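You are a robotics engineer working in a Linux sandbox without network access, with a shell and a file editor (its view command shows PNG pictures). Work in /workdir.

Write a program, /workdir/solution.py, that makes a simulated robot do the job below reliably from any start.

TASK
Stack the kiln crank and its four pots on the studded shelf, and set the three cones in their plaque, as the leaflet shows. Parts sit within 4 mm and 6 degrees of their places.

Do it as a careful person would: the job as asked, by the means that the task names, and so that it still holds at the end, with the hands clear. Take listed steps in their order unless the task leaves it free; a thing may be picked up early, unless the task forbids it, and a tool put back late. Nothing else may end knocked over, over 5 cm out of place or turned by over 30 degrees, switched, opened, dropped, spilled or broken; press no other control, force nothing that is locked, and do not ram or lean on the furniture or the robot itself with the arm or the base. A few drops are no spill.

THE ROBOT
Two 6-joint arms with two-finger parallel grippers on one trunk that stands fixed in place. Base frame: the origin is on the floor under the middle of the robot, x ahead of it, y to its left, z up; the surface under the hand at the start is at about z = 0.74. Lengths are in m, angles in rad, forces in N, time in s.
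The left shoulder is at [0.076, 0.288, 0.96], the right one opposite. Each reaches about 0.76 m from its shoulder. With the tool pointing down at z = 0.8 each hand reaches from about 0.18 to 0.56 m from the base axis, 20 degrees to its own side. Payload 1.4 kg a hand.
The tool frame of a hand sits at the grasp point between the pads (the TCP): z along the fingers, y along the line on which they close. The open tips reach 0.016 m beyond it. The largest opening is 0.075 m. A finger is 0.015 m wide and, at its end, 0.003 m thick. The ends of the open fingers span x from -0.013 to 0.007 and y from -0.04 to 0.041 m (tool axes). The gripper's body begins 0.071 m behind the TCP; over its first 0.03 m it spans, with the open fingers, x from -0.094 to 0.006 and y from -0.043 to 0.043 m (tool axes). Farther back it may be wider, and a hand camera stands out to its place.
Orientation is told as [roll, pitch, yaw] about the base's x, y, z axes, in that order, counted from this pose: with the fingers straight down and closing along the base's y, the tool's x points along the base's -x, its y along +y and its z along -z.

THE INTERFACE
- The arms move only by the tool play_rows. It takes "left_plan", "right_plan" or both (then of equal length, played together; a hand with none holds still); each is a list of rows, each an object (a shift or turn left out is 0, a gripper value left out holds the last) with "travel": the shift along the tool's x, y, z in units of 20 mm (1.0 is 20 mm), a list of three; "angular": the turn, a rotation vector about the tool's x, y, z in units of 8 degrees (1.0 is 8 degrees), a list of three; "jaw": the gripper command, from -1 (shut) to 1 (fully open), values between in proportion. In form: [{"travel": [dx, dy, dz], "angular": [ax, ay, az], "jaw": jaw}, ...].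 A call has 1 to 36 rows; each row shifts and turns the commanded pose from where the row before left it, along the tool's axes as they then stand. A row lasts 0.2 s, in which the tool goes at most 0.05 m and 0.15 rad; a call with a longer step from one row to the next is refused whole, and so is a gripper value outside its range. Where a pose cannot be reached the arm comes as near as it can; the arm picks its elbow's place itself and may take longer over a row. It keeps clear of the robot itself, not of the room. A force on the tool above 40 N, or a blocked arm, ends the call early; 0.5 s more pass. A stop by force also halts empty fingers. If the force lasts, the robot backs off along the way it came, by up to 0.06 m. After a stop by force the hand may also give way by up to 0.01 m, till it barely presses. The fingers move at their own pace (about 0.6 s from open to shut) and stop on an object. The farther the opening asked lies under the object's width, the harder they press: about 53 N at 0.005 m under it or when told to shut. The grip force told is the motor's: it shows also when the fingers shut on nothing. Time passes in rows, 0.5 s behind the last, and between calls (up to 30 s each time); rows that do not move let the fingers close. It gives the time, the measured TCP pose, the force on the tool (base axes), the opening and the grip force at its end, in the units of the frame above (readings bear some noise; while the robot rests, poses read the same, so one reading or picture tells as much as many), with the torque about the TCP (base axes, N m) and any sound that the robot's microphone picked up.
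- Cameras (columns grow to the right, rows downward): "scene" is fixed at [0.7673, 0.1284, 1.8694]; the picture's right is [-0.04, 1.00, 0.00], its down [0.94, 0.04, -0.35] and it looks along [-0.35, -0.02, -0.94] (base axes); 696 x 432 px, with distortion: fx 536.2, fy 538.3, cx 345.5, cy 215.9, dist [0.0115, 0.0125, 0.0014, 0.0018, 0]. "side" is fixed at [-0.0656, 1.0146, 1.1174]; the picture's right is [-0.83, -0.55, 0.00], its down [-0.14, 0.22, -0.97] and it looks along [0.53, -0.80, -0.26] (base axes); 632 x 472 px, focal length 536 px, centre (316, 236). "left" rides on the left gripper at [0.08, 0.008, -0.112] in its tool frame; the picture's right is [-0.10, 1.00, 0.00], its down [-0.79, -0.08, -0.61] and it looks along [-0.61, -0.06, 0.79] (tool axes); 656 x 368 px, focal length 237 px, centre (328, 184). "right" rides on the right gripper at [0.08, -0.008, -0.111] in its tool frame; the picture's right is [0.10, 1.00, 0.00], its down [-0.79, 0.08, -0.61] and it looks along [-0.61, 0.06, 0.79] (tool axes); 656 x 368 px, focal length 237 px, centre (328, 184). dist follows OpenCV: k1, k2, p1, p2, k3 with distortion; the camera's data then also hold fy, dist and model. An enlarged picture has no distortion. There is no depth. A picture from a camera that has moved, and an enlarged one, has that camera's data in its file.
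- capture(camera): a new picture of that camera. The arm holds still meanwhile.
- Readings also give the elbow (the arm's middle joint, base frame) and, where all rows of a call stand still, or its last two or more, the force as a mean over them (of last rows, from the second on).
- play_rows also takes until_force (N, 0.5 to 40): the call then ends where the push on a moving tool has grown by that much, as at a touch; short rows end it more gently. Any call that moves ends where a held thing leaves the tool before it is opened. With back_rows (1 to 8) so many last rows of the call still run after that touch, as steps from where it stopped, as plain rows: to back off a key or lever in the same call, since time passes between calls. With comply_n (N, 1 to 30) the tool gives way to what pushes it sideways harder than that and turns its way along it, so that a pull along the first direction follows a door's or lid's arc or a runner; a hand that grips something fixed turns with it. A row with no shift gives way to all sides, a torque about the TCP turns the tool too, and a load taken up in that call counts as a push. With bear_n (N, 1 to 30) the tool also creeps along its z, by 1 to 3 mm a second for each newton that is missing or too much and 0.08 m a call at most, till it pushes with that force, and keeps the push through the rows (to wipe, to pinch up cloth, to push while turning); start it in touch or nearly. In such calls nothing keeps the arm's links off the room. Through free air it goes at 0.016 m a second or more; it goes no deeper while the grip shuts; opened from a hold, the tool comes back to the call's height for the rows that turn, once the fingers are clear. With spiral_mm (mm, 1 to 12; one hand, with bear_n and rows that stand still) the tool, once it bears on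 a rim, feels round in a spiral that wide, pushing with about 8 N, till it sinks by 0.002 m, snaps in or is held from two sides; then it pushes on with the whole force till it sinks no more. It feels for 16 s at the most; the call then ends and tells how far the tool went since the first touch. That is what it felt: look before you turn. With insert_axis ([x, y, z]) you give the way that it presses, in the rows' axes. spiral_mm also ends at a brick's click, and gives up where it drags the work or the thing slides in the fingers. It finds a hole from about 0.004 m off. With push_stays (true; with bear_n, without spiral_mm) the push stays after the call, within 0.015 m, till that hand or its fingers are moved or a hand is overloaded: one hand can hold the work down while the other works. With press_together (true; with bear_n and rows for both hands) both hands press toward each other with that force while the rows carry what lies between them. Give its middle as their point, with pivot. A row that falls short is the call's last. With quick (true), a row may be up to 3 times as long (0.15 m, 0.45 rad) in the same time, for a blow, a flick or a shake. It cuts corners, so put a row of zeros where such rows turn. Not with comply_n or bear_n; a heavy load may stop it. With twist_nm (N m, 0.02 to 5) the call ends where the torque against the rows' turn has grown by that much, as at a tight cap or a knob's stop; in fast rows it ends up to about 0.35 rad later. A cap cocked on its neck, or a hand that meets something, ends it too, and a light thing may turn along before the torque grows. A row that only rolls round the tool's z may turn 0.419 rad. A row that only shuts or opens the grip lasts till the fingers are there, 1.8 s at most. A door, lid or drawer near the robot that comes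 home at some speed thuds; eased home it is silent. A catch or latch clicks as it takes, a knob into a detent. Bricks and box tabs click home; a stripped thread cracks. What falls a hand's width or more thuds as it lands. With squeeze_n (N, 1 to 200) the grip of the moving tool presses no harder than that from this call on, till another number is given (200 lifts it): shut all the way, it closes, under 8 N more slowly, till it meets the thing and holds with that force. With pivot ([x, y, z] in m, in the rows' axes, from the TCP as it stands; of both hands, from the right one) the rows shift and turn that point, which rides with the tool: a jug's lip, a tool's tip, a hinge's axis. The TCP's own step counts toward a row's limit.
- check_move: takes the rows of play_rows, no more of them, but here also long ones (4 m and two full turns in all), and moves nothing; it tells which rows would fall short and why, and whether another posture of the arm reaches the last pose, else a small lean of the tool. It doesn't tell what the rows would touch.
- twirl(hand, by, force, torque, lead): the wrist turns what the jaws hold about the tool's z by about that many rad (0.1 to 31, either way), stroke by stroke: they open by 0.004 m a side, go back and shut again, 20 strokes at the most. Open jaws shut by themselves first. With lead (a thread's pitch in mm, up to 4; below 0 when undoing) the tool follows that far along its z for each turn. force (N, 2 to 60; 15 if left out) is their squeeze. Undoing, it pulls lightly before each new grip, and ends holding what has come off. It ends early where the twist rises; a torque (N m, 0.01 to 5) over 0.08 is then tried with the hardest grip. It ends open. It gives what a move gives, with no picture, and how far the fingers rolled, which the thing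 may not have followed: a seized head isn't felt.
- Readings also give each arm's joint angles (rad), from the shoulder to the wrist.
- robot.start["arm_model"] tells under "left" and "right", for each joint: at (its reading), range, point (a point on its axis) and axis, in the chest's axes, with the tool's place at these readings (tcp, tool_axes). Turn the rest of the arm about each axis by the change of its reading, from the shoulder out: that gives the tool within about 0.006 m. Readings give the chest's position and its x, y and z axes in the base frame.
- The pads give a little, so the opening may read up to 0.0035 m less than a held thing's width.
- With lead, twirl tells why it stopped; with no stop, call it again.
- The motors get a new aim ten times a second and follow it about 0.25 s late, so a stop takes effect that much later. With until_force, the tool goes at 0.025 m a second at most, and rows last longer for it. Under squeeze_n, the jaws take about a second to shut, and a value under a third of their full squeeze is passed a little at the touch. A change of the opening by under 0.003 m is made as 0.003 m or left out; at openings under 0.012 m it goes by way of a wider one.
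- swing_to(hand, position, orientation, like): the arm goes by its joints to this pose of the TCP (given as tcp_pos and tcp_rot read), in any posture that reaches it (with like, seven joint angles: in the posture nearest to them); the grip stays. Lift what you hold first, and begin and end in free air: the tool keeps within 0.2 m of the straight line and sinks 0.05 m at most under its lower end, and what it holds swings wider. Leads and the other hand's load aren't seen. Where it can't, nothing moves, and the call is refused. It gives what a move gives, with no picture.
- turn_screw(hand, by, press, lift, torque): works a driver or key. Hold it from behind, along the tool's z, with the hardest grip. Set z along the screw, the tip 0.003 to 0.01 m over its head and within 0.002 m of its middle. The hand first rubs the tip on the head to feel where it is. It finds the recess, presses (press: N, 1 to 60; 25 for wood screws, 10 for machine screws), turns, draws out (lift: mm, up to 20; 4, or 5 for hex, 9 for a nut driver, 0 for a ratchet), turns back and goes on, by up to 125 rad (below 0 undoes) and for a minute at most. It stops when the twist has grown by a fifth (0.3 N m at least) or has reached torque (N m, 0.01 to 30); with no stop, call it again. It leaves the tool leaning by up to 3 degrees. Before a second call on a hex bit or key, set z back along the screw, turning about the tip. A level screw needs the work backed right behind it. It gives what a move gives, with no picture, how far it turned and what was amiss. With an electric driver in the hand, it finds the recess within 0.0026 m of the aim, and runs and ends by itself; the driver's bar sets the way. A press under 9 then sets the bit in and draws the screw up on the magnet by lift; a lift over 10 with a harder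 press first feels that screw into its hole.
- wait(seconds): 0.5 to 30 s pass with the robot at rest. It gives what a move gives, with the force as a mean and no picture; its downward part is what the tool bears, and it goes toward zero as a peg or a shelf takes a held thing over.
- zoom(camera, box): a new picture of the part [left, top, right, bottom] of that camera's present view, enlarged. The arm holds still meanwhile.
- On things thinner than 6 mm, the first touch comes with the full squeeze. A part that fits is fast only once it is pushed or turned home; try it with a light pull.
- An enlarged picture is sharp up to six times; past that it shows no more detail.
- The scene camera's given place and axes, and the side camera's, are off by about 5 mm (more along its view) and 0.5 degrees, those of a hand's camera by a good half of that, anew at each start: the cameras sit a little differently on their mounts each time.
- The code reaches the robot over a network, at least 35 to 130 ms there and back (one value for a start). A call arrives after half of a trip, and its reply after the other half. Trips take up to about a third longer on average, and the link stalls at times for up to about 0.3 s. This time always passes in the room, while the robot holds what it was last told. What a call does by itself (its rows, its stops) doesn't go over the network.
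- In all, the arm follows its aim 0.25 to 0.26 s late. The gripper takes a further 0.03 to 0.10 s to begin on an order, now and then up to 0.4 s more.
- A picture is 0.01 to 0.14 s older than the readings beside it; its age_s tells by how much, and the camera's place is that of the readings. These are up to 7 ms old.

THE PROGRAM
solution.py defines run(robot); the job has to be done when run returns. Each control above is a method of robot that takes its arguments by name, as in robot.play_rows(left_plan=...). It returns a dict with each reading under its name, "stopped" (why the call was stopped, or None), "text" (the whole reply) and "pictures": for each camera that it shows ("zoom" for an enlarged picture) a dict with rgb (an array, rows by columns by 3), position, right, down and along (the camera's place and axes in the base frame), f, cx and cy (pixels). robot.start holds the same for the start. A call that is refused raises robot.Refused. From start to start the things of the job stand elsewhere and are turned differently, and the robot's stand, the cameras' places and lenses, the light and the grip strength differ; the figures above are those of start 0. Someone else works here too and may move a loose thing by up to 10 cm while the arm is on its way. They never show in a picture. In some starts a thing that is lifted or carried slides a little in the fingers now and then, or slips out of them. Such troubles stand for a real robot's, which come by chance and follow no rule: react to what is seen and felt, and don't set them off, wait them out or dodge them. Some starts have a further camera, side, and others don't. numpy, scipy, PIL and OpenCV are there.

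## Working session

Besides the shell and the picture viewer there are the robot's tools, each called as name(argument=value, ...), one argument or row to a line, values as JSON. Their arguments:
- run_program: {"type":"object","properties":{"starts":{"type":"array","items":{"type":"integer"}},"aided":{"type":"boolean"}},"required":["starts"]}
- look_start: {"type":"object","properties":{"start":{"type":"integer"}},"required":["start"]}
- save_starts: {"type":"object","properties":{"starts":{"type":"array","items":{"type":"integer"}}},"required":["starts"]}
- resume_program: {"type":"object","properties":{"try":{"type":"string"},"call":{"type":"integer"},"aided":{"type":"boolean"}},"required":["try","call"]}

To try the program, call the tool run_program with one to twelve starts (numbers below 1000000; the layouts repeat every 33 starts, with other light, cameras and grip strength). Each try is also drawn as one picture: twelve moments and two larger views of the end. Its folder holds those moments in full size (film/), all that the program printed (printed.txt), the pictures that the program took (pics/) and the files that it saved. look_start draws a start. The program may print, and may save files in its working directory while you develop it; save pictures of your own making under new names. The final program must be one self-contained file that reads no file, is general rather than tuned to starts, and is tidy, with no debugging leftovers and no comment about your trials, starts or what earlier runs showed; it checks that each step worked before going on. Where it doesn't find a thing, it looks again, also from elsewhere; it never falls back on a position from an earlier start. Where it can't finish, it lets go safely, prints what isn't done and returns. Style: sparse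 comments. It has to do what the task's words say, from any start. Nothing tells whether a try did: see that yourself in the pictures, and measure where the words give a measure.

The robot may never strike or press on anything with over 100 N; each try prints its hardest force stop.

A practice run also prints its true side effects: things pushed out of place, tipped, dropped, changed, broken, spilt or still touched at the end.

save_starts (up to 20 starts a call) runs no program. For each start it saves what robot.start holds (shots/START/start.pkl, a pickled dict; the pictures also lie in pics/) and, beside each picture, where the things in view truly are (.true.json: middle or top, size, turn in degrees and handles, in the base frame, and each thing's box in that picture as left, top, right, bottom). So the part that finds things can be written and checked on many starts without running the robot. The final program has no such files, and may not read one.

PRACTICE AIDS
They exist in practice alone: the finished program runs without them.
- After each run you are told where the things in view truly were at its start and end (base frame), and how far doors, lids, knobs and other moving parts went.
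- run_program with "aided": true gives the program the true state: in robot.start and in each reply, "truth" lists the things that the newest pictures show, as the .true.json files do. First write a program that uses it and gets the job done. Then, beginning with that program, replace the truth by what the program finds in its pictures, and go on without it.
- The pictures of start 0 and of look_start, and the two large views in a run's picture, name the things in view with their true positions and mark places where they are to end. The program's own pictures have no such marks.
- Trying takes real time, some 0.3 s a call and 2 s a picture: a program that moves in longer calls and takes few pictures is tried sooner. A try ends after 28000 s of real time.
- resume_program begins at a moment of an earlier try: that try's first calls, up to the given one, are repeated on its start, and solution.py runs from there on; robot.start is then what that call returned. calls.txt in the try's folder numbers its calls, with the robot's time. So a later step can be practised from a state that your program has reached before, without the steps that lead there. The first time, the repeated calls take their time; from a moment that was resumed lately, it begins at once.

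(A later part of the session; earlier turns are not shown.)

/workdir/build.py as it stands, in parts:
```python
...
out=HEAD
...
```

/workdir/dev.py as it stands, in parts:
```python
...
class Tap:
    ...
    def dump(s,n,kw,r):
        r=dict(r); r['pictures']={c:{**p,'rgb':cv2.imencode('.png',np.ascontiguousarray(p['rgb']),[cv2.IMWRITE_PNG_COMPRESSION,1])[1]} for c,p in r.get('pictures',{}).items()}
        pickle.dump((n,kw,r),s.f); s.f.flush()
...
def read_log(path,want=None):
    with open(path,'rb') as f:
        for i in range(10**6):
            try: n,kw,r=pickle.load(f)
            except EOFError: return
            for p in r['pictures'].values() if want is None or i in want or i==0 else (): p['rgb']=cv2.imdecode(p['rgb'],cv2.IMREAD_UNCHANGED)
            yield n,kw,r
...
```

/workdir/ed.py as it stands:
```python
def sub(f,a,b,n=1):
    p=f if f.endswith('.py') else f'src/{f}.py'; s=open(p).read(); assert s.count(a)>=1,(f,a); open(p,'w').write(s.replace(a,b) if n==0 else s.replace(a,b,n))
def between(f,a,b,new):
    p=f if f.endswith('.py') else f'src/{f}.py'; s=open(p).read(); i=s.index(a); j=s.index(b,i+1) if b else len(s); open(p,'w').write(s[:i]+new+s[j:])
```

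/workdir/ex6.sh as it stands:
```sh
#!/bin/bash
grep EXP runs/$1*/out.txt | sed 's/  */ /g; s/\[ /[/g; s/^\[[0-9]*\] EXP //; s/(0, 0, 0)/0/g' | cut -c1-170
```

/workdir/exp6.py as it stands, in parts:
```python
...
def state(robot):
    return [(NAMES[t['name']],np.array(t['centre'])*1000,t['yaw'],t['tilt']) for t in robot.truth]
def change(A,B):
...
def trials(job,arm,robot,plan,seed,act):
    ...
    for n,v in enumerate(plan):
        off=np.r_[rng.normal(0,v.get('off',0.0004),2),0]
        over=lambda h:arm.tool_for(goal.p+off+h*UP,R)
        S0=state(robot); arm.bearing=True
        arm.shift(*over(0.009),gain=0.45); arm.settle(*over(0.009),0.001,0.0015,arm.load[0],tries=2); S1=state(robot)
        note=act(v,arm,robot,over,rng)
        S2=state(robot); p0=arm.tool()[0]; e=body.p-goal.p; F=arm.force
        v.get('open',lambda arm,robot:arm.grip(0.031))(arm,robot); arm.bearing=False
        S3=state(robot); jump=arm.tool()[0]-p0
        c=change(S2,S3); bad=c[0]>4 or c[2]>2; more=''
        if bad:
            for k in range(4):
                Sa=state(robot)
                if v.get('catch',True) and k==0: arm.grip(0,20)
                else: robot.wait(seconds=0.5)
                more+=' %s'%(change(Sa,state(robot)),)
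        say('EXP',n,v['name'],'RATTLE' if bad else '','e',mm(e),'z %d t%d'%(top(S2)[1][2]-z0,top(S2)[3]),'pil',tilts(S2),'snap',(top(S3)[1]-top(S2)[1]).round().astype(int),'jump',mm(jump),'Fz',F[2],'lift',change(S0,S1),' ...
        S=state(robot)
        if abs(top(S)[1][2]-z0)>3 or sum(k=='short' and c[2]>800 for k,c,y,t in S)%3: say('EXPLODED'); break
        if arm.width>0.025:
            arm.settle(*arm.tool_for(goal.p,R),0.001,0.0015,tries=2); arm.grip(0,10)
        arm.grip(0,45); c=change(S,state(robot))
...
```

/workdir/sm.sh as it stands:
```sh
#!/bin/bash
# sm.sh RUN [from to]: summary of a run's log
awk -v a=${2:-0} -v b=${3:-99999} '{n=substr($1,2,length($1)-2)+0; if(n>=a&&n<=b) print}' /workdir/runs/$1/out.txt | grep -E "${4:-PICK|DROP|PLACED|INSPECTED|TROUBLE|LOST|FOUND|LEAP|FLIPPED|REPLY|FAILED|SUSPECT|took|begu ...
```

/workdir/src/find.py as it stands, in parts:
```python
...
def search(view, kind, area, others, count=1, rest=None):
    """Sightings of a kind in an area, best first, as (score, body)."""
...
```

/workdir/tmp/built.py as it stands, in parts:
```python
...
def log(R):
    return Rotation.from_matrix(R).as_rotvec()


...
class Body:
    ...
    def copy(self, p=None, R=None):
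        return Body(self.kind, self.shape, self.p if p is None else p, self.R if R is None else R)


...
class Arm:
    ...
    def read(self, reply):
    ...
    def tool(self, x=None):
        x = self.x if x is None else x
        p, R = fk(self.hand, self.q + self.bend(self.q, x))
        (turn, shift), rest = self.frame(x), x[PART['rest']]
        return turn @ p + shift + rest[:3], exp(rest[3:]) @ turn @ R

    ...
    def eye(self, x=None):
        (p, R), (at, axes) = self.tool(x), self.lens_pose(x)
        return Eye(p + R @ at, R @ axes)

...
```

```bash
cd /workdir && ./ex6.sh 025 | awk '$2 ~ /^P/' | sed 's/lift 0 //; s/snap/sn/' | cut -c1-125 | sort -k2,2 -s | head -84
```

```text
1 P0 e [-0.4 -0.6 -0.1] z 0 t0 pil 000 sn [0 0 0] jump [0.1 0.1 -0.5] Fz 0.1 down (0, 0, 1) open (0, 0, 1) 
6 P0 e [0.5 -0.4 1. ] z 0 t0 pil 000 sn [0 0 0] jump [-1.2 0.3 -2.5] Fz 1.4 down 0 open 0 
11 P0 e [-0.3 0.3 0.3] z 0 t0 pil 000 sn [0 0 0] jump [0. 0.1 0. ] Fz -0.9 down 0 open 0 
16 P0 e [-0.3 -0.2 1. ] z 1 t1 pil 000 sn [0 0 -1] jump [1.1 -0.3 -0.2] Fz 0.7 down 0 open 0 
21 P0 e [-0. 0.9 0.3] z 0 t0 pil 000 sn [0 0 0] jump [0.1 -0.6 0.2] Fz 0.3 down 0 open 0 
26 P0 RATTLE e [2.3 -0.1 0.7] z 3 t2 pil 122 sn [-2 -1 -3] jump [-0.5 -0.6 -0.4] Fz -0.2 down (15, 33, 3) open (14, 37, 0) 0 
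31 P0 e [0.4 -0.4 -0.2] z 0 t0 pil 000 sn [0 0 0] jump [-0.2 0.4 0.8] Fz -1.0 down 0 open 0 
36 P0 e [-0.6 -0. 0.4] z 0 t0 pil 000 sn [0 0 0] jump [0.1 0.2 -0. ] Fz -0.1 down (0, 1, 0) open 0 
41 P0 e [-0.4 0.6 0.3] z 0 t0 pil 100 sn [0 0 0] jump [0.3 -0.1 0.4] Fz -0.5 down 0 open 0 
46 P0 e [1.4 -0.2 0.5] z 0 t0 pil 000 sn [1 0 0] jump [0.2 -0. -0.1] Fz -0.5 lift (0, 1, 0) down 0 open 0 
51 P0 e [-0.5 0.2 0.4] z 0 t0 pil 000 sn [0 0 0] jump [-0.1 -0.1 -0.3] Fz -0.6 down (0, 1, 0) open 0 
56 P0 e [0.4 -0.7 0.7] z 0 t0 pil 000 sn [0 0 0] jump [-0.2 -0. -0.1] Fz 0.0 lift (0, 1, 0) down 0 open 0 
61 P0 e [-0. -1.4 0.4] z 0 t0 pil 000 sn [0 0 0] jump [0.5 -0.1 -0.1] Fz 0.5 down (3, 7, 0) open 0 
66 P0 e [-0.4 0. -0.5] z 0 t0 pil 000 sn [0 0 0] jump [-0.5 0.7 0.2] Fz -1.7 down 0 open 0 
71 P0 e [1.1 0.1 0.2] z 0 t0 pil 000 sn [0 0 0] jump [-0.8 0.1 -1.3] Fz 1.8 down 0 open 0 
76 P0 e [-0.2 0.1 -0.1] z 0 t0 pil 000 sn [0 0 0] jump [-0.7 0.2 -0.1] Fz 1.8 down 0 open 0 
81 P0 e [-0.2 -0.5 -0.3] z 0 t0 pil 000 sn [0 0 0] jump [0.2 -0.1 0.7] Fz -0.4 down 0 open 0 
86 P0 e [-0. 0.3 0.4] z 0 t0 pil 000 sn [0 0 0] jump [0. -0.1 0.2] Fz -0.5 down (0, 1, 0) open 0 
91 P0 RATTLE e [1.1 -0.3 1.2] z 1 t1 pil 011 sn [-5 1 5] jump [0.4 -0.4 -0.2] Fz 0.7 down 0 open (21, 97, 0) (14, 73, 0) 0 0 
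96 P0 e [0.3 -0.1 0.1] z 0 t0 pil 000 sn [0 0 0] jump [-0. 0. 0.1] Fz -1.1 down 0 open 0 
101 P0 e [-0.6 0.6 2.7] z 2 t1 pil 000 sn [0 0 -2] jump [0.9 -0.2 -0.8] Fz 2.1 down 0 open 0 
106 P0 e [0. 0.2 -0.2] z 0 t0 pil 000 sn [0 0 0] jump [0.3 -0. -1.3] Fz 0.1 down 0 open 0 
111 P0 e [-0.6 -0.2 -0.1] z 0 t0 pil 000 sn [0 0 0] jump [0.2 -0. 0.1] Fz -0.8 down 0 open 0 
116 P0 e [0.3 0.7 0.3] z 0 t0 pil 000 sn [0 0 0] jump [-0.1 -0.1 1.4] Fz 0.5 down 0 open 0 
121 P0 e [-0.6 0.4 -0.2] z 0 t0 pil 000 sn [0 0 0] jump [0. 0.2 0.2] Fz 0.6 down 0 open 0 
126 P0 e [0.5 0.1 0.2] z 0 t0 pil 000 sn [0 0 0] jump [0.6 -0.1 0.2] Fz -1.3 down 0 open 0 
131 P0 RATTLE e [-0.4 -0.3 0.4] z 2 t2 pil 129 sn [-5 -5 -7] jump [-0.1 0. -0.7] Fz -0.7 lift (0, 1, 0) down 0 open (43, 103,
0 P2 e [-0.4 -1.2 -1. ] z 0 t0 pil 000 sn [0 0 0] jump [0. 0. 0.2] Fz 2.4 down 0 open 0 
5 P2 RATTLE e [0.5 0.3 1.4] z 2 t2 pil 120 sn [3 -1 -2] jump [-0.3 0.7 -0.7] Fz 0.8 down (5, 11, 2) open (15, 53, 2) 0 0 0 0 
10 P2 e [0. 0.4 -0.3] z 0 t0 pil 000 sn [0 0 0] jump [0.2 -0.1 0.2] Fz 0.4 down 0 open 0 
15 P2 e [-1.1 -0.6 0.5] z 0 t0 pil 000 sn [0 0 0] jump [-0.2 0.1 -1.6] Fz 2.5 down (0, 12, 4) open 0 
20 P2 e [-1.3 0.9 -0.5] z 0 t0 pil 000 sn [0 0 0] jump [0. 0.1 0. ] Fz -0.3 down (0, 1, 0) open 0 
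25 P2 e [0.3 -1.1 0.1] z 0 t0 pil 000 sn [0 0 0] jump [0.4 0.1 -1.2] Fz 0.5 down (0, 1, 0) open 0 
30 P2 e [0. -1. -0.1] z 0 t0 pil 000 sn [0 0 0] jump [-0.1 0. -1.4] Fz 0.8 down 0 open 0 
35 P2 e [1.2 -0.5 2. ] z 1 t1 pil 000 sn [0 0 -1] jump [-0.8 0.1 -2.2] Fz 1.1 down (1, 2, 0) open 0 
40 P2 e [0.1 -1.2 0.7] z 1 t1 pil 000 sn [0 0 -1] jump [0.1 0.1 -0.3] Fz 2.5 down (7, 5, 0) open 0 
45 P2 e [-0.6 -0.1 1.5] z 1 t1 pil 100 sn [0 0 -1] jump [-0.3 0.3 -2.9] Fz 2.9 down (2, 14, 0) open 0 
50 P2 e [0.4 0.3 0.1] z 0 t0 pil 000 sn [0 0 0] jump [-0.1 0.3 -0.8] Fz 3.6 down 0 open (0, 1, 0) 
55 P2 e [0.3 -0.7 0.1] z 0 t0 pil 000 sn [0 0 0] jump [0.1 0.3 -1. ] Fz 1.8 lift (0, 1, 0) down 0 open 0 
60 P2 e [1.1 0.3 -0.4] z 0 t0 pil 000 sn [0 0 0] jump [-0. -0.2 -0.1] Fz 2.1 down 0 open 0 
65 P2 e [0.3 -0.2 -1.7] z 0 t0 pil 000 sn [0 0 0] jump [0. 0.2 0.1] Fz -1.3 down (12, 12, 0) open 0 
70 P2 e [0.6 -0.8 -0.4] z 0 t0 pil 000 sn [0 0 0] jump [-0.8 0. -1.2] Fz 1.0 down 0 open 0 
75 P2 e [1.5 0.2 -0.2] z 0 t0 pil 000 sn [0 0 0] jump [0.2 -0. -0.2] Fz 2.5 down 0 open 0 
80 P2 e [1. -0.3 0. ] z 0 t0 pil 000 sn [0 0 0] jump [-0.9 -0. -0.7] Fz 2.1 down (0, 1, 0) open 0 
85 P2 e [1.3 -0. 7.4] z 5 t4 pil 000 sn [0 0 -5] jump [-1.8 0.4 -5.6] Fz 4.6 lift (0, 1, 0) down (0, 1, 0) open (0, 1, 0) 
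90 P2 RATTLE e [0.6 -1.9 -0.1] z 0 t1 pil 010 sn [-11 3 6] jump [0.8 0.1 0.7] Fz 1.8 down (15, 49, 0) open (29, 146, 0) (9, 4
95 P2 e [-0.6 -1.1 0.4] z 1 t1 pil 000 sn [0 0 -1] jump [-0.5 0.6 -1. ] Fz 1.7 down (0, 3, 0) open 0 
100 P2 e [0.1 -0.3 0. ] z 0 t0 pil 000 sn [0 0 0] jump [0.1 0.5 -0.1] Fz 2.1 down 0 open 0 
105 P2 e [0.6 0.1 0. ] z 0 t0 pil 000 sn [-1 -1 0] jump [0.6 -0.1 0.5] Fz 0.0 lift (0, 1, 0) down 0 open 0 
110 P2 e [0.7 -1.4 0. ] z 0 t0 pil 000 sn [0 0 0] jump [-1.1 0.4 -2.3] Fz 2.4 down 0 open 0 
115 P2 e [-0.3 -0.9 0.4] z 0 t0 pil 000 sn [0 0 0] jump [-0. 0.1 -0.2] Fz 1.3 lift (0, 1, 0) down (1, 2, 0) open 0 
120 P2 e [0.2 0.7 0.1] z 0 t0 pil 010 sn [0 0 0] jump [1. -0.3 0.2] Fz 2.0 down 0 open 0 
125 P2 e [0. 0.3 0.2] z 0 t0 pil 000 sn [0 0 0] jump [0.4 0.1 -0.6] Fz 1.7 lift (0, 1, 0) down (0, 1, 0) open 0 
130 P2 e [0. -0.4 -0.2] z 2 t2 pil 249 sn [-2 0 0] jump [-0. 0.1 -0.7] Fz 1.6 down 0 open (0, 1, 0) 
4 P5 e [-0.6 -0.7 -0.3] z 0 t0 pil 000 sn [0 0 0] jump [-0.1 -0.5 -0. ] Fz 2.4 down 0 open 0 
9 P5 e [0.4 0.3 0.1] z 3 t2 pil 000 sn [0 0 -3] jump [-0.5 0. -3.6] Fz 2.8 lift (0, 0, 1) down (0, 1, 0) open 0 
14 P5 e [1. -0.5 -0. ] z 0 t0 pil 000 sn [0 1 0] jump [-0.3 -0.3 -0.7] Fz 2.4 down 0 open 0 
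19 P5 e [1.4 1.2 0.3] z 0 t0 pil 000 sn [0 0 0] jump [-0.1 -0.2 -1.5] Fz 2.9 down 0 open 0 
24 P5 e [0.4 0.4 -0.3] z 0 t0 pil 000 sn [0 0 0] jump [-0.5 0.2 -1.4] Fz 2.6 down 0 open 0 
29 P5 e [-0.7 -0.1 -0.1] z 0 t0 pil 000 sn [0 0 0] jump [-0.2 0.2 -1.8] Fz 0.9 down 0 open 0 
34 P5 RATTLE e [0.5 -1.1 -0.1] z 0 t0 pil 001 sn [0 -1 2] jump [-0.1 0.6 -2.8] Fz 3.3 down 0 open (11, 24, 6) (21, 126, 9) 0 
39 P5 RATTLE e [3.4 0.3 -0.2] z 1 t1 pil 112 sn [-1 1 1] jump [-0.9 0.2 -2. ] Fz 2.7 down (1, 17, 0) open (27, 55, 0) (47, 31
44 P5 e [-0.3 0.3 -0.5] z 0 t0 pil 000 sn [0 0 0] jump [-0.2 0.1 -0.7] Fz 3.3 down 0 open 0 
49 P5 e [0.2 0.1 -0.2] z 0 t0 pil 000 sn [0 0 0] jump [-0.3 0.2 -0.2] Fz 1.9 lift (0, 1, 0) down (0, 2, 0) open 0 
54 P5 e [-0.5 0.6 0. ] z 1 t0 pil 010 sn [0 0 -1] jump [-0.9 0.4 -2.2] Fz 1.8 lift (0, 1, 0) down 0 open 0 
59 P5 e [2. 0.6 -0.8] z 0 t0 pil 000 sn [0 0 0] jump [-0.2 0.4 -0.7] Fz 1.8 down (1, 2, 0) open 0 
64 P5 e [0.4 -0.1 0.3] z 0 t0 pil 000 sn [0 0 0] jump [-0.7 0.2 -2.6] Fz 3.3 down 0 open 0 
69 P5 e [-0.5 0.5 -0.2] z 0 t0 pil 000 sn [0 0 0] jump [0.2 -0.1 -0.1] Fz 1.6 down (0, 1, 0) open 0 
74 P5 e [-1.3 0.8 -0.5] z 0 t0 pil 000 sn [0 0 0] jump [0.3 0.4 -0.5] Fz 2.9 down 0 open 0 
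79 P5 e [-0.8 -1. -0.8] z 0 t0 pil 000 sn [0 0 0] jump [-0.1 -0. -0.6] Fz 1.4 down (0, 1, 0) open 0 
84 P5 e [-0.1 0.6 -0.2] z 0 t0 pil 000 sn [0 0 0] jump [0.7 -0.2 -1.1] Fz 2.2 lift (0, 1, 0) down (0, 1, 0) open 0 
89 P5 e [-0.5 -0.1 -0.2] z 0 t0 pil 000 sn [0 0 0] jump [-0. 0.3 -2.9] Fz 3.5 lift (0, 2, 0) down 0 open 0 
94 P5 e [-0.6 0.4 -0.8] z 0 t0 pil 000 sn [0 1 0] jump [0.3 -0.4 -3.3] Fz 3.2 down 0 open 0 
99 P5 e [0.9 -0. 0.1] z 0 t0 pil 000 sn [0 0 0] jump [-0.7 0.3 -2.7] Fz 3.4 down 0 open 0 
104 P5 e [-0.8 0.8 -0.2] z 0 t0 pil 000 sn [0 0 0] jump [0. -0.2 0.1] Fz 2.4 down 0 open 0 
109 P5 e [-0.2 1.3 -0.5] z 0 t0 pil 000 sn [1 0 0] jump [0.9 -0.3 -2.6] Fz 2.6 down 0 open 0 
114 P5 e [-0.4 -1. -1.2] z 0 t0 pil 000 sn [0 0 0] jump [-0. 0. -0.3] Fz 1.7 down (8, 57, 0) open 0 
119 P5 e [-1. -0.2 -0.3] z 0 t0 pil 000 sn [1 0 0] jump [-1. 0.4 -5.8] Fz 2.7 down 0 open 0 
124 P5 e [0. -0.5 -0.1] z 0 t0 pil 000 sn [0 0 0] jump [0.3 -0.3 -4. ] Fz 2.5 down 0 open 0 
129 P5 e [0. -0.1 0. ] z 2 t2 pil 139 sn [-1 0 0] jump [-0. 0.8 -2.4] Fz 0.8 lift (0, 2, 0) down (0, 1, 0) open (0, 1, 0) 
```

```bash
cd /workdir && sed -n '52,62p' runs/026_start23/calls.txt | cut -c1-200; grep -c REPLY runs/025*/out.txt; grep REPLY runs/025*/out.txt | head -3 | cut -c1-200; ./ex6.sh 025 | grep RATTLE | sed 's/.*down/down/' ; python - <<'E'
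from dev import *
for i,(n,kw,r) in enumerate(read_log('runs/025_start16/log.pkl',[])):
    if 30<i<46: print(i,n,{k:v for k,v in kw.items() if 'plan' not in k},[len(v) for k,v in kw.items() if 'plan' in k],r.get('time'),list(r['pictures']),r.get('left_width'),r.get('left_finger_force'))
    if i==1: print({k:(v if k not in('truth','pictures') else '..') for k,v in r.items()})
    if i>46: break
E
```

```text
52 111.6 s play_rows
53 111.7 s capture
54 112.2 s zoom
55 121.0 s play_rows
56 126.0 s play_rows
57 127.0 s play_rows
58 134.8 s play_rows
59 136.9 s play_rows
60 137.0 s capture
61 137.3 s zoom
62 138.9 s play_rows
0
down (5, 11, 2) open (15, 53, 2) 0 0 0 0 
down 0 open (18, 90, 6) (18, 146, 18) 0 0 0 
down (15, 33, 3) open (14, 37, 0) 0 0 0 0 
down 0 open (11, 24, 6) (21, 126, 9) 0 0 0 
down 0 open (24, 84, 74) (0, 0, 13) 0 0 0 
down (1, 17, 0) open (27, 55, 0) (47, 31, 0) 0 (1, 0, 0) 0 
down 0 open (27, 87, 0) (41, 95, 0) 0 0 0 
down (15, 49, 0) open (29, 146, 0) (9, 48, 0) 0 0 0 
down 0 open (21, 97, 0) (14, 73, 0) 0 0 0 
down 0 open (38, 95, 0) 0 0 0 0 
down 0 open (10, 7, 0) 0 0 0 0 
down 0 open (45, 75, 0) (63, 113, 0) 0 0 0 
down 0 open (28, 83, 0) (0, 5, 0) 0 0 0 
down 0 open (43, 103, 0) (0, 1, 0) 0 0 0 
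{'stopped': None, 'text': "time: 527.0\nleft_tcp_pos: [0.5984, 0.1669, 0.9234]\nleft_tcp_rot: [0.018, -0.677, 0.091]\nleft_force: [-3.9, 1.6, -1.5]\nleft_wrist_torque: [-0.01, -0.04, 0.0]\nleft_width: 0.0213\nleft_finger_force: 44.5\nleft_joint angles: [0.295, 0.723, 0.0, 1.159, 0.625, 1.826, 0.307]\nleft_elbow: [0.246, 0.243, 1.1582]\nright_tcp_pos: [0.0476, -0.6807, 1.0419]\nright_tcp_rot: [-0.013, -0.604, -1.59]\nright_force: [-0.9, 0.0, -0.1]\nright_wrist_torque: [-0.02, 0.03, -0.02]\nright_width: 0.0645\nright_finger_force: 0.0\nright_joint angles: [-1.6, 0.045, 0.0, 1.602, 0.89, 1.576, -0.009]\nright_elbow: [0.059, -0.332, 1.2239]\nleft joints allow a turn about the tool's z of: [2.443, -1.745]\nchest position: [0.0, -0.0001, 0.9602]\nchest axes: [[1.0, 0.0, 0.0], [0.0, 1.0, 0.0], [0.0, 0.0, 1.0]]", 'time': 527.0, 'left_tcp_pos': [0.5984, 0.1669, 0.9234], 'left_tcp_rot': [0.018, -0.677, 0.091], 'left_force': [-3.9, 1.6, -1.5], 'left_wrist_torque': [-0.01, -0.04, 0.0], 'left_width': 0.0213, 'left_finger_force': 44.5, 'left_joint angles': [0.295, 0.723, 0.0, 1.159, 0.625, 1.826, 0.307], 'left_elbow': [0.246, 0.243, 1.1582], 'right_tcp_pos': [0.0476, -0.6807, 1.0419], 'right_tcp_rot': [-0.013, -0.604, -1.59], 'right_force': [-0.9, 0.0, -0.1], 'right_wrist_torque': [-0.02, 0.03, -0.02], 'right_width': 0.0645, 'right_finger_force': 0.0, 'right_joint angles': [-1.6, 0.045, 0.0, 1.602, 0.89, 1.576, -0.009], 'right_elbow': [0.059, -0.332, 1.2239], "left joints allow a turn about the tool's z of": [2.443, -1.745], 'chest position': [0.0, -0.0001, 0.9602], 'chest axes': [[1.0, 0.0, 0.0], [0.0, 1.0, 0.0], [0.0, 0.0, 1.0]], 'truth': '..', 'pictures': '..'}
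31 play_rows {'squeeze_n': 45} [1] 558.1 [] 0.0215 42.7
32 play_rows {} [2] 559.1 [] 0.0215 42.9
33 play_rows {} [2] 560.1 [] 0.0215 42.5
34 play_rows {} [3] 561.2 [] 0.0215 42.9
35 play_rows {'squeeze_n': 200} [1] 562.1 [] 0.0315 0.2
36 play_rows {} [2] 563.1 [] 0.0315 0.0
37 play_rows {'squeeze_n': 10} [1] 564.6 [] 0.0217 12.7
38 play_rows {'squeeze_n': 45} [1] 565.4 [] 0.0215 43.5
39 play_rows {} [2] 566.4 [] 0.0215 43.9
40 play_rows {} [2] 567.3 [] 0.0215 43.0
41 play_rows {} [4] 568.7 [] 0.0215 42.8
42 play_rows {} [3] 569.8 [] 0.0215 42.6
43 play_rows {'squeeze_n': 200} [1] 570.8 [] 0.0315 0.0
44 play_rows {} [2] 571.8 [] 0.0315 0.0
45 play_rows {} [2] 572.8 [] 0.0315 0.1
```

```bash
cd /workdir && cat rat2.py; python rat2.py 018 023 024 2>&1 | cut -c1-150 | head -80
```

```text
# rattle events (spins of seated pillars between calls) by step and phase
import sys,re,glob,numpy as np; from dev import read_log; from truth import NAMES
for d in [d for a in sys.argv[1:] for d in sorted(glob.glob('runs/%s*'%a))]:
    picks=[(int(m[1]),m[2]) for m in (re.match(r'\[(\d+)\] PICK (\w+)',l) for l in open(d+'/out.txt')) if m]
    seen=[]; out=[]; prev=None; tl=[]
    for i,(n,kw,r) in enumerate(read_log(d+'/log.pkl',())):
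        T=r.get('truth') or []; doing=([k for c,k in picks if c<i] or [''])[-1]; spin=[0,0,0]; pot=0; tilt=''
        h='left' if 'left_plan' in kw else 'right'
        rel=n=='play_rows' and kw.get('squeeze_n')==200 and prev and prev[h+'_finger_force']>5
        for t in T:
            k=NAMES.get(t['name']); c=np.array(t['centre'])*1000
            lv=[j for j,z in enumerate((801,868,920) if k in('tall','short') else (853,905) if k in('pink','green') else ()) if abs(c[2]-z)<4]
            if not lv: continue
            s=next((s for s in seen if s[3]==k and np.linalg.norm(s[0]-c)<(8 if k in('tall','short') else 30)),None)
            if s is None: seen.append([c,t['yaw'],i,k,t['tilt'],i]); continue
            if i-s[2]<=1 and i-s[5]>8:
                if k in('tall','short'): spin[lv[0]]+=abs((t['yaw']-s[1]+180)%360-180); tilt+='%d'%min(s[4],9)
                else: pot+=np.linalg.norm((c-s[0])[:2])
            s[:3]=c,t['yaw'],i; s[4]=t['tilt']
        top=max([t['centre'][2] for t in T if NAMES.get(t['name'])=='setter'] or [0])
        if rel and doing=='setter' and top>0.87: tl.append('%d:%s'%(top*1000,tilt))
        if sum(spin)>8 or pot>1.5: out.append('%d %s%s %d/%d/%d p%d'%(i,doing,'-REL' if rel else '',*spin,pot))
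        if n=='play_rows': prev=r
    print(d[5:],' '.join(tl),'|','; '.join(out[:6]))
018_start10 884:000000 936:000000000 | 
018_start13 875:00010 884:000000 | 322 setter-REL 23/76/0 p2; 557 pink 2/1/0 p3; 558 pink 0/1/0 p15; 560 pink 1/1/0 p3; 601 pink 2/1/0 p2; 832 setter 
018_start19 884:000000 936:000000000 | 
018_start4 884:000001 936:000000000 | 323 setter-REL 10/161/0 p18
018_start6 884:000000 936:000000000 | 
018_start7 884:000100 936:000000000 | 
018_start8 884:000000 884:000000000 936:000000000 | 
018_start9 884:000000 936:000000000 | 
023_start13 884:000000 936:000000000 | 
023_start4 884:000000 936:000000000 | 
024_start11 884:000000 936:000000000 | 
024_start12 884:000000 936:000000000 | 224 pink 0/0/0 p2
024_start14 884:000000 936:000000000 | 
024_start15 884:000000 936:000000000 | 
024_start16 885:000110 884:000000 | 349 setter-REL 27/124/0 p8; 350 setter 47/0/0 p0; 351 setter 29/0/0 p3; 490 pink 0/0/0 p2
024_start17 884:000000 936:000000000 | 
024_start18 884:000000 936:000000000 | 
024_start20 884:000000 936:000000000 | 
024_start21 884:000000 936:000000000 | 
024_start22 884:000000 936:000000000 | 
```

```bash
cd /workdir && for x in "018_start13 316 323" "018_start4 317 324" "024_start16 341 350" "024_start12 400 412" "024_start14 430 440"; do set -- $x; echo $1; ./sm.sh $1 $2 $3 "shift|release|jump|settle" | cut -c1-110; done; for r in runs/02[34]_*; do python - $r <<'E'
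import sys,re
L=open(sys.argv[1]+'/out.txt').read().split('\n'); k=None
for i,l in enumerate(L):
    m=re.search(r'PICK (\w+)',l)
    if m: k=m[1]
    if 'release at' in l and k=='setter' and float(re.search(r'at \[(.*?)\]',l)[1].split()[2])>800:
        print(sys.argv[1][5:],re.search(r'at \[(.*?)\]',l)[1].split()[2],*[re.sub(r' +',' ',re.search(r'miss (\[.*?\])',x)[1]) for x in L[i-4:i]],re.sub(r' +',' ',L[i+1][7:]))
E
done
```

```text
018_start13
[318] shift miss [-0. -0.4 -0.9] [-7.1 4.8 -3.3] F [2.3 -0.8 -1.1]
[318] settle [-0.3 -0.6 -0.7] in 1
[319] shift miss [0.6 0.7 0.2] [-3.6 -1.7 0.9] F [0.1 0.7 -1.4]
[320] shift miss [1.2 0.6 2.8] [-1.2 -4.3 -1.3] F [-5.6 0.8 -2.4]
[321] shift miss [0.4 0.5 -0.9] [-0.6 -3.1 -3.4] F [-1.1 -0.5 -1. ]
[321] release at [648.4 45.6 878.8] force [-1.1 -0.5 -1. ]
[323] shift miss [-0.2 -0.3 -1.3] [-1.8 -0.5 -3. ] F [-1.3 0. -1.2]
018_start4
[319] shift miss [-0.6 0.6 -0.3] [1.8 4.6 3. ] F [0.7 0.5 -0.5]
[319] settle [-0.6 0.7 -0.5] in 1
[320] shift miss [0.6 0.1 2.5] [-3.5 -2.4 -0.2] F [-4.4 0.3 -3.1]
[321] shift miss [-0.8 0.5 -1.4] [-3.1 3.1 0.2] F [4.2 -0.5 -0.4]
[322] shift miss [-1.2 1.2 -0.7] [0.2 1.5 1.5] F [0.4 0. 0.9]
[322] release at [546.3 194.5 878.7] force [0.4 0. 0.9]
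[324] shift miss [-0.5 -0. -2.6] [0.1 3.7 -1.3] F [-0.7 0. -0.1]
024_start16
[341] shift miss [0.4 0.6 -0.8] [-4.4 -3.4 0.9] F [2. -0.8 -1.4]
[344] shift miss [-0.2 0.3 -0.6] [-2.2 4.4 -2. ] F [-0.1 -0.5 -1. ]
[344] settle [-0.3 0.3 -0.5] in 1
[345] shift miss [0.6 0.5 1.7] [-0.2 -6.5 -0.9] F [-5.7 1. -1.8]
[346] shift miss [0.5 -0.1 0.7] [-0.8 -1.2 0.4] F [1.6 0. -1.7]
[347] shift miss [1. -0.1 -2.1] [2.2 6.9 0.9] F [0.1 0.3 -0.4]
[348] shift miss [1.5 0.2 -2.2] [2.2 2.5 1.4] F [-2.1 0.1 0.7]
[348] release at [562. 159. 878.] force [-2.1 0.1 0.7]
[349] jump [1.5 0.1 -0.5]
[350] shift miss [0.3 0.4 1.2] [1.7 -2.1 1.6] F [-5.8 1.2 -0.9]
024_start12
[400] shift miss [0.3 0.3 1.8] [-3.4 0.5 2.6] F [1. -0.6 0.5]
[401] shift miss [0.2 0.1 0.3] [-4.8 -1.1 3.3] F [-3.5 1.1 -1.3]
[401] settle [0.2 0.1 0.3] in 2
[403] shift miss [-1.1 0.1 -0.5] [1.7 2.7 -3. ] F [-1.5 1. -0.9]
[409] shift miss [-0.2 1.2 -1.4] [3.5 0.3 0.8] F [-0.3 -0.1 0.3]
[412] shift miss [0.1 0.8 -0.1] [4.1 -0.7 1.3] F [-0.1 -0.3 -1. ]
[412] settle [0.1 0.9 -0.1] in 1
024_start14
[430] shift miss [0.2 -0.8 1. ] [0. -1.8 0.1] F [1.1 -0.6 -0.4]
[430] settle [0.2 -0.8 0.9] in 1
[431] shift miss [-0.3 -1.5 -0.4] [0.3 -0.5 -2. ] F [-1.4 -0.6 -0.6]
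[432] shift miss [0.1 -0.6 -0.1] [-0.5 -5.5 -2. ] F [-1.3 0. -1.7]
[433] shift miss [-0.5 -0.3 -0.8] [0.6 -1. -0.9] F [0.5 1.2 -0.7]
[434] shift miss [-0.2 -0. -1.9] [2.7 -2.1 -1.3] F [0.2 0.1 1.4]
[434] release at [548.8 211.7 878. ] force [0.2 0.1 1.4]
[435] jump [0. -0. 0.]
[436] shift miss [-0.2 -0.2 0.7] [-0. 0.3 -0.6] F [3.5 -1. 0.5]
023_start13 826. [-0.6 0.7 -0.6] [-0.1 0.5 0.1] [-0.8 0.8 -1.5] [-0.2 1. -2.1]  jump [-0.8 0.3 -1.7]
023_start13 878. [ 1.3 -0.6 2.2] [-0.3 0.8 -0.3] [ 0.8 0.3 -1. ] [ 0.4 0.6 -1.4]  jump [-0.6 0.2 -3.5]
023_start13 930. [ 0.1 0.2 -0.4] [-0. 0.1 0.8] [ 0. 0.2 -0.8] [-0.2 0.6 -1.4]  jump [-0.3 -0.1 -1.2]
023_start4 826. [-0.7 0.2 -1.7] [-0.9 1.3 -1.3] [ 0.1 0.9 -0.5] [-0.4 0.1 -1.1]  jump [-0.5 0.1 0.9]
023_start4 878. [-0.4 -0.1 -1.4] [-0.3 0. 0.3] [-0.7 0.4 -1.2] [ 0.4 0.4 -2.4]  jump [-0.9 -0.1 -1.9]
023_start4 930. [0.2 1.3 0.1] [0.1 2.4 0.6] [-0.5 1.9 -1.2] [-0.2 1. -2.6]  jump [-0.2 0.1 -0.2]
024_start11 826. [-0.5 0.2 0.9] [-0.9 0.6 -1.8] [-0.5 0.7 -0. ] [-0.1 0.8 -1.3]  jump [-0.6 -0. -1.2]
024_start11 878. [-0.3 -0.4 -1.3] [0.8 0.2 2. ] [ 0.2 0.4 -0.7] [ 0.4 1. -2. ]  jump [-0.7 -0.6 -0. ]
024_start11 930. [ 0.6 -0. -0.2] [ 0.8 -0. 2.6] [-0.8 0. -1.4] [-0.7 0. -2.8]  jump [-0.2 0. 0.1]
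024_start12 826. [-0.4 0.4 -1.7] [0.2 0.1 0.2] [ 0.3 -0.1 0.1] [ 0. 0. -1.4]  jump [ 0.3 -0.1 -2.7]
024_start12 878. [ 1. -0.5 -0.1] [ 1.1 -0.4 1. ] [ 0.5 -0.3 -2.3] [ 0.7 0.3 -1.3]  jump [ 0. 0.5 -0. ]
024_start12 930. [-0.8 -0.2 -0.5] [-0.1 -0.6 1.3] [-0.9 0.2 -1.3] [-0.3 0.7 -2.8]  jump [-0. 0.1 0.2]
024_start14 826. [ 0.1 -0.3 -1.5] [ 0. -1.1 -0.6] [-0.4 -1. -0.9] [-0.2 -0. -1.6]  jump [0.4 0.1 0. ]
024_start14 878. [-0.3 -1.5 -0.4] [ 0.1 -0.6 -0.1] [-0.5 -0.3 -0.8] [-0.2 -0. -1.9]  jump [ 0. -0. 0.]
024_start14 930. [ 0.3 -0.3 1.7] [-0. -0.3 1.9] [-0.5 -0.5 -1. ] [-0.3 0.1 -2. ]  jump [-0.1 -0.1 0. ]
024_start15 826. [0.5 0.2 0.7] [ 0.6 0.2 -1.3] [ 0. 0.3 -0.3] [ 0.4 0.2 -1.3]  jump [ 0.1 -0.2 0. ]
024_start15 878. [ 0.4 -0.3 2.6] [ 0.1 -0.2 1.7] [-0.6 0.5 -0.7] [-0.1 1.1 -1.7]  jump [-0.6 1.1 -1.9]
024_start15 930. [ 0.2 -0.1 0.2] [-0.4 -0.2 -0.8] [-0.8 -0.5 -0.8] [ 0.4 -1.2 -1.3]  jump [ 0.5 -0.5 -1.3]
024_start16 826. [-0.3 0.3 -1.3] [-0. 0.2 -0.5] [ 0.2 0.2 -0.5] [ 0.1 0.6 -2. ]  jump [-0.6 0.1 -1.9]
024_start16 878. [0.6 0.5 1.7] [ 0.5 -0.1 0.7] [ 1. -0.1 -2.1] [ 1.5 0.2 -2.2]  jump [ 1.5 0.1 -0.5]
024_start16 878. [-0.6 -0.4 -0.1] [-0.7 -0.4 -0.3] [-0.1 -0.3 -0.9] [-0.4 -0.4 -2.5]  jump [-0.1 -0.1 -0.5]
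024_start17 826. [ 0.2 -0.6 0.1] [-0.2 -0.1 0.2] [-0. -0.1 -0.6] [-0.4 0.4 -1.6]  jump [-0.6 0.2 -2.2]
024_start17 878. [-0.1 0.7 0.3] [-0.4 0.3 -1.4] [-0.6 0.2 -1.8] [-0.2 0.3 -2.3]  jump [ 0.1 0.5 -0.6]
024_start17 930. [ 0.2 -0.1 -1.1] [0.2 0.4 2.7] [-0.6 1.4 -0.4] [ 0. 1.1 -1.4]  jump [-0.5 0.2 -0.7]
024_start18 826. [-1.1 -0.9 -1.1] [-0.9 -1. -0.4] [-0.7 -0.9 -0.9] [-0.8 0.1 -2. ]  jump [-0.1 0.2 -0.4]
024_start18 878. [ 0.1 0.2 -0.9] [ 0.2 0. -0.3] [ 0.4 0.2 -0.4] [ 0.2 0.1 -1.7]  jump [-0.2 0. -1.6]
024_start18 930. [-0.3 0.2 -2.3] [-0.4 -0.2 -3.1] [-0.3 0.1 -2.2] [ 0. 0.2 -1.8]  jump [-0.1 -0.6 0.1]
024_start20 826. [-0.6 0.3 -3. ] [-0.9 -0.1 -1.8] [-1.3 -0. -0.6] [-0.9 -0.3 -2.1]  jump [ 0.4 -0.5 -1.5]
024_start20 878. [-0.7 0.4 -1.3] [-0.3 0.5 0.8] [-0.1 0.5 -0.1] [-0.2 0.2 -1.8]  jump [ 1.2 -0.2 -1.2]
024_start20 930. [-0.2 0.2 0.4] [-0.4 0.2 0.8] [-0.3 0.4 -0.2] [-0.2 1.1 -1.8]  jump [-0.1 -0. -1.9]
024_start21 826. [ 0.2 0.2 -0.6] [-0.2 0.3 0.3] [-0.8 0.5 -0.6] [-0.1 0.5 -2. ]  jump [ 0. -0. 0.2]
024_start21 878. [ 0.2 0.7 -1.2] [-0.2 1.2 -0.3] [ 0.2 0.9 -0.2] [ 0.1 1.2 -2.6]  jump [-0.2 0.1 -0.2]
024_start21 930. [0.5 0.3 1.8] [ 0.4 0.3 -0. ] [ 0. 0.4 -0.6] [ 0.8 -0.4 -1. ]  jump [-0. -0.2 0.1]
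024_start22 826. [ 0.4 0.8 -0.7] [-0.5 0.8 -1.4] [-0.1 0.4 -1.2] [-0.3 0.8 -1.1]  jump [-0.9 0.5 -0.7]
024_start22 878. [ 0.5 0.6 -0.2] [ 0. 0.5 -1. ] [-1. 0.9 -0.4] [-0.4 0.3 -1.4]  jump [ 0. 0. -0.9]
024_start22 930. [-0.2 0.2 0.1] [-0.2 0.3 -1.4] [-0.7 0.5 -1.1] [-0. -0.1 -2.3]  jump [-0.4 0.2 -0.1]
```

```bash
cd /workdir && python - <<'E'
from ed import *
sub('exp6.py',"        S3=state(robot); jump=arm.tool()[0]-p0\n","""        S3=state(robot); jump=arm.tool()[0]-p0
        if v.get('pics'):
            n0=robot.n; cs=[]
            for k in range(v['pics']): Sa=state(robot); robot.capture(camera=arm.hand); cs.append(change(Sa,state(robot)))
            pickle.dump((n0,arm.hand,arm.eye(),arm.tool(),arm.width,[(b.kind,b.p.copy(),b.R.copy(),b is body) for b in job.room.bodies],cs,change(S2,S3)),open('watch.pkl','ab')); S3=state(robot); note='%s %s'%(n0,cs)
""")
E
cat > solution.py <<'E'
import sys; sys.path.insert(0,'/workdir')
import exp6
V=[dict(name='P2',d=-0.002,off=0.0011,pics=3),dict(name='H3',d=0.003,off=0.001,pics=3),dict(name='P2',d=-0.002,off=0.0011,pics=3)]
def run(robot): exp6.run(robot,None,V*13)
E
```

```text
(no output)
```

run_program(
  starts=[16,25],
  aided=true,
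)

```text
start 16: the program ran to its end; ended at 1965 s after 832 calls; force stops 0; side effects: none; picture: runs/027_start16/film.png
truly, at the start (base frame, m): studded kiln shelf middle [0.539, 0.159, 0.752], turned -86.0 degrees; blue sake cup middle [0.592, -0.324, 0.768], turned -123.0 degrees; tall crank pillar middle [0.527, 0.021, 0.785], turned 6.0 degrees; tall crank pillar middle [0.305, -0.072, 0.785], turned 27.0 degrees; tall crank pillar middle [0.473, -0.138, 0.785], turned 172.0 degrees; three-armed setter middle [0.412, 0.365, 0.746], turned -89.0 degrees; pink ramekin middle [0.445, -0.324, 0.755], turned -88.0 degrees; short crank pillar middle [0.568, -0.059, 0.77], turned 37.0 degrees; short crank pillar middle [0.474, -0.072, 0.77], turned 68.0 degrees; short crank pillar middle [0.379, -0.298, 0.77], turned 119.0 degrees; three-armed setter middle [0.568, 0.363, 0.746], turned -92.0 degrees; green ramekin middle [0.457, -0.215, 0.755], turned 21.0 degrees; short crank pillar middle [0.608, -0.119, 0.77], turned -34.0 degrees; short crank pillar middle [0.327, -0.259, 0.77], turned -175.0 degrees; short crank pillar middle [0.334, 0.081, 0.77], turned 103.0 degrees; three-armed setter middle [0.428, 0.565, 0.746], turned 154.0 degrees
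truly, at the end (base frame, m): studded kiln shelf middle [0.539, 0.159, 0.752], turned -86.0 degrees; blue sake cup middle [0.56, 0.159, 0.784], turned -118.0 degrees; tall crank pillar middle [0.632, 0.166, 0.801], turned 39.0 degrees; tall crank pillar middle [0.528, 0.095, 0.801], turned 68.0 degrees; tall crank pillar middle [0.521, 0.22, 0.801], turned -135.0 degrees; three-armed setter middle [0.412, 0.365, 0.746], turned -89.0 degrees; pink ramekin middle [0.564, 0.166, 0.853], turned -109.0 degrees; short crank pillar middle [0.568, -0.059, 0.77], turned 37.0 degrees; short crank pillar middle [0.529, 0.095, 0.868], turned 79.0 degrees; short crank pillar middle [0.379, -0.298, 0.77], turned 119.0 degrees; three-armed setter middle [0.578, 0.161, 0.884], turned -86.0 degrees; green ramekin middle [0.457, -0.215, 0.755], turned 21.0 degrees; short crank pillar middle [0.469, -0.148, 0.77], turned 99.0 degrees; short crank pillar middle [0.521, 0.22, 0.868], turned -131.0 degrees; short crank pillar middle [0.631, 0.166, 0.868], turned 69.0 degrees; three-armed setter middle [0.55, 0.175, 0.832], turned 34.0 degrees
Setback: the blue is not where it was
Setback: the setter has slipped out
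Setback: no arm can bring a pink part to its place
Setback: the pink is not where it was
Setback: no arm can bring a pink part to its place
Setback: the short is not where it was
Setback: the short is not where it was
Setback: the setter is not where it was
Setback: the setter is not where it was
Setback: no arm can bring a pink part to its place
Setback: the short is not where it was
Setback: no arm can bring a pink part to its place
Not done: the pink part is not in its place, nor what follows it in the leaflet.

start 25: the program ran to its end; ended at 723 s after 537 calls; force stops 0; side effects: crank setter is still touched; picture: runs/027_start25/film.png
truly, at the start (base frame, m): studded kiln shelf middle [0.453, 0.162, 0.752], turned -89.0 degrees; blue sake cup middle [0.582, -0.335, 0.768], turned 171.0 degrees; tall crank pillar middle [0.393, -0.305, 0.785], turned 85.0 degrees; tall crank pillar middle [0.319, -0.189, 0.785], turned 68.0 degrees; tall crank pillar middle [0.379, -0.235, 0.785], turned 0.0 degrees; three-armed setter middle [0.354, 0.369, 0.746], turned 5.0 degrees; pink ramekin middle [0.39, -0.158, 0.755], turned -97.0 degrees; short crank pillar middle [0.435, -0.058, 0.77], turned -1.0 degrees; short crank pillar middle [0.312, -0.131, 0.77], turned -101.0 degrees; short crank pillar middle [0.562, 0.024, 0.77], turned 169.0 degrees; three-armed setter middle [0.527, 0.373, 0.746], turned -88.0 degrees; green ramekin middle [0.527, -0.21, 0.755], turned -135.0 degrees; short crank pillar middle [0.255, -0.199, 0.77], turned 148.0 degrees; short crank pillar middle [0.267, -0.074, 0.77], turned -42.0 degrees; short crank pillar middle [0.286, 0.151, 0.77], turned 95.0 degrees; three-armed setter middle [0.423, 0.564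, 0.746], turned -165.0 degrees
truly, at the end (base frame, m): studded kiln shelf middle [0.452, 0.162, 0.752], turned -89.0 degrees; blue sake cup middle [0.474, 0.163, 0.784], turned -143.0 degrees; tall crank pillar middle [0.44, 0.1, 0.801], turned 117.0 degrees; tall crank pillar middle [0.546, 0.164, 0.801], turned 97.0 degrees; tall crank pillar middle [0.437, 0.224, 0.801], turned 46.0 degrees; three-armed setter middle [0.492, 0.164, 0.832], turned -89.0 degrees; pink ramekin middle [0.472, 0.174, 0.853], turned -80.0 degrees; short crank pillar middle [0.435, -0.058, 0.77], turned -1.0 degrees; short crank pillar middle [0.438, 0.224, 0.868], turned -86.0 degrees; short crank pillar middle [0.562, 0.024, 0.77], turned 169.0 degrees; three-armed setter middle [0.527, 0.373, 0.746], turned -88.0 degrees; green ramekin middle [0.527, -0.21, 0.755], turned -135.0 degrees; short crank pillar middle [0.255, -0.199, 0.77], turned 148.0 degrees; short crank pillar middle [0.547, 0.163, 0.868], turned 8.0 degrees; short crank pillar middle [0.52, -0.105, 0.753], turned -156.0 degrees; three-armed setter middle [0.467, 0.147, 0.875], turned 151.0 degrees
Setback: the pink is not where it was
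dev abort
```

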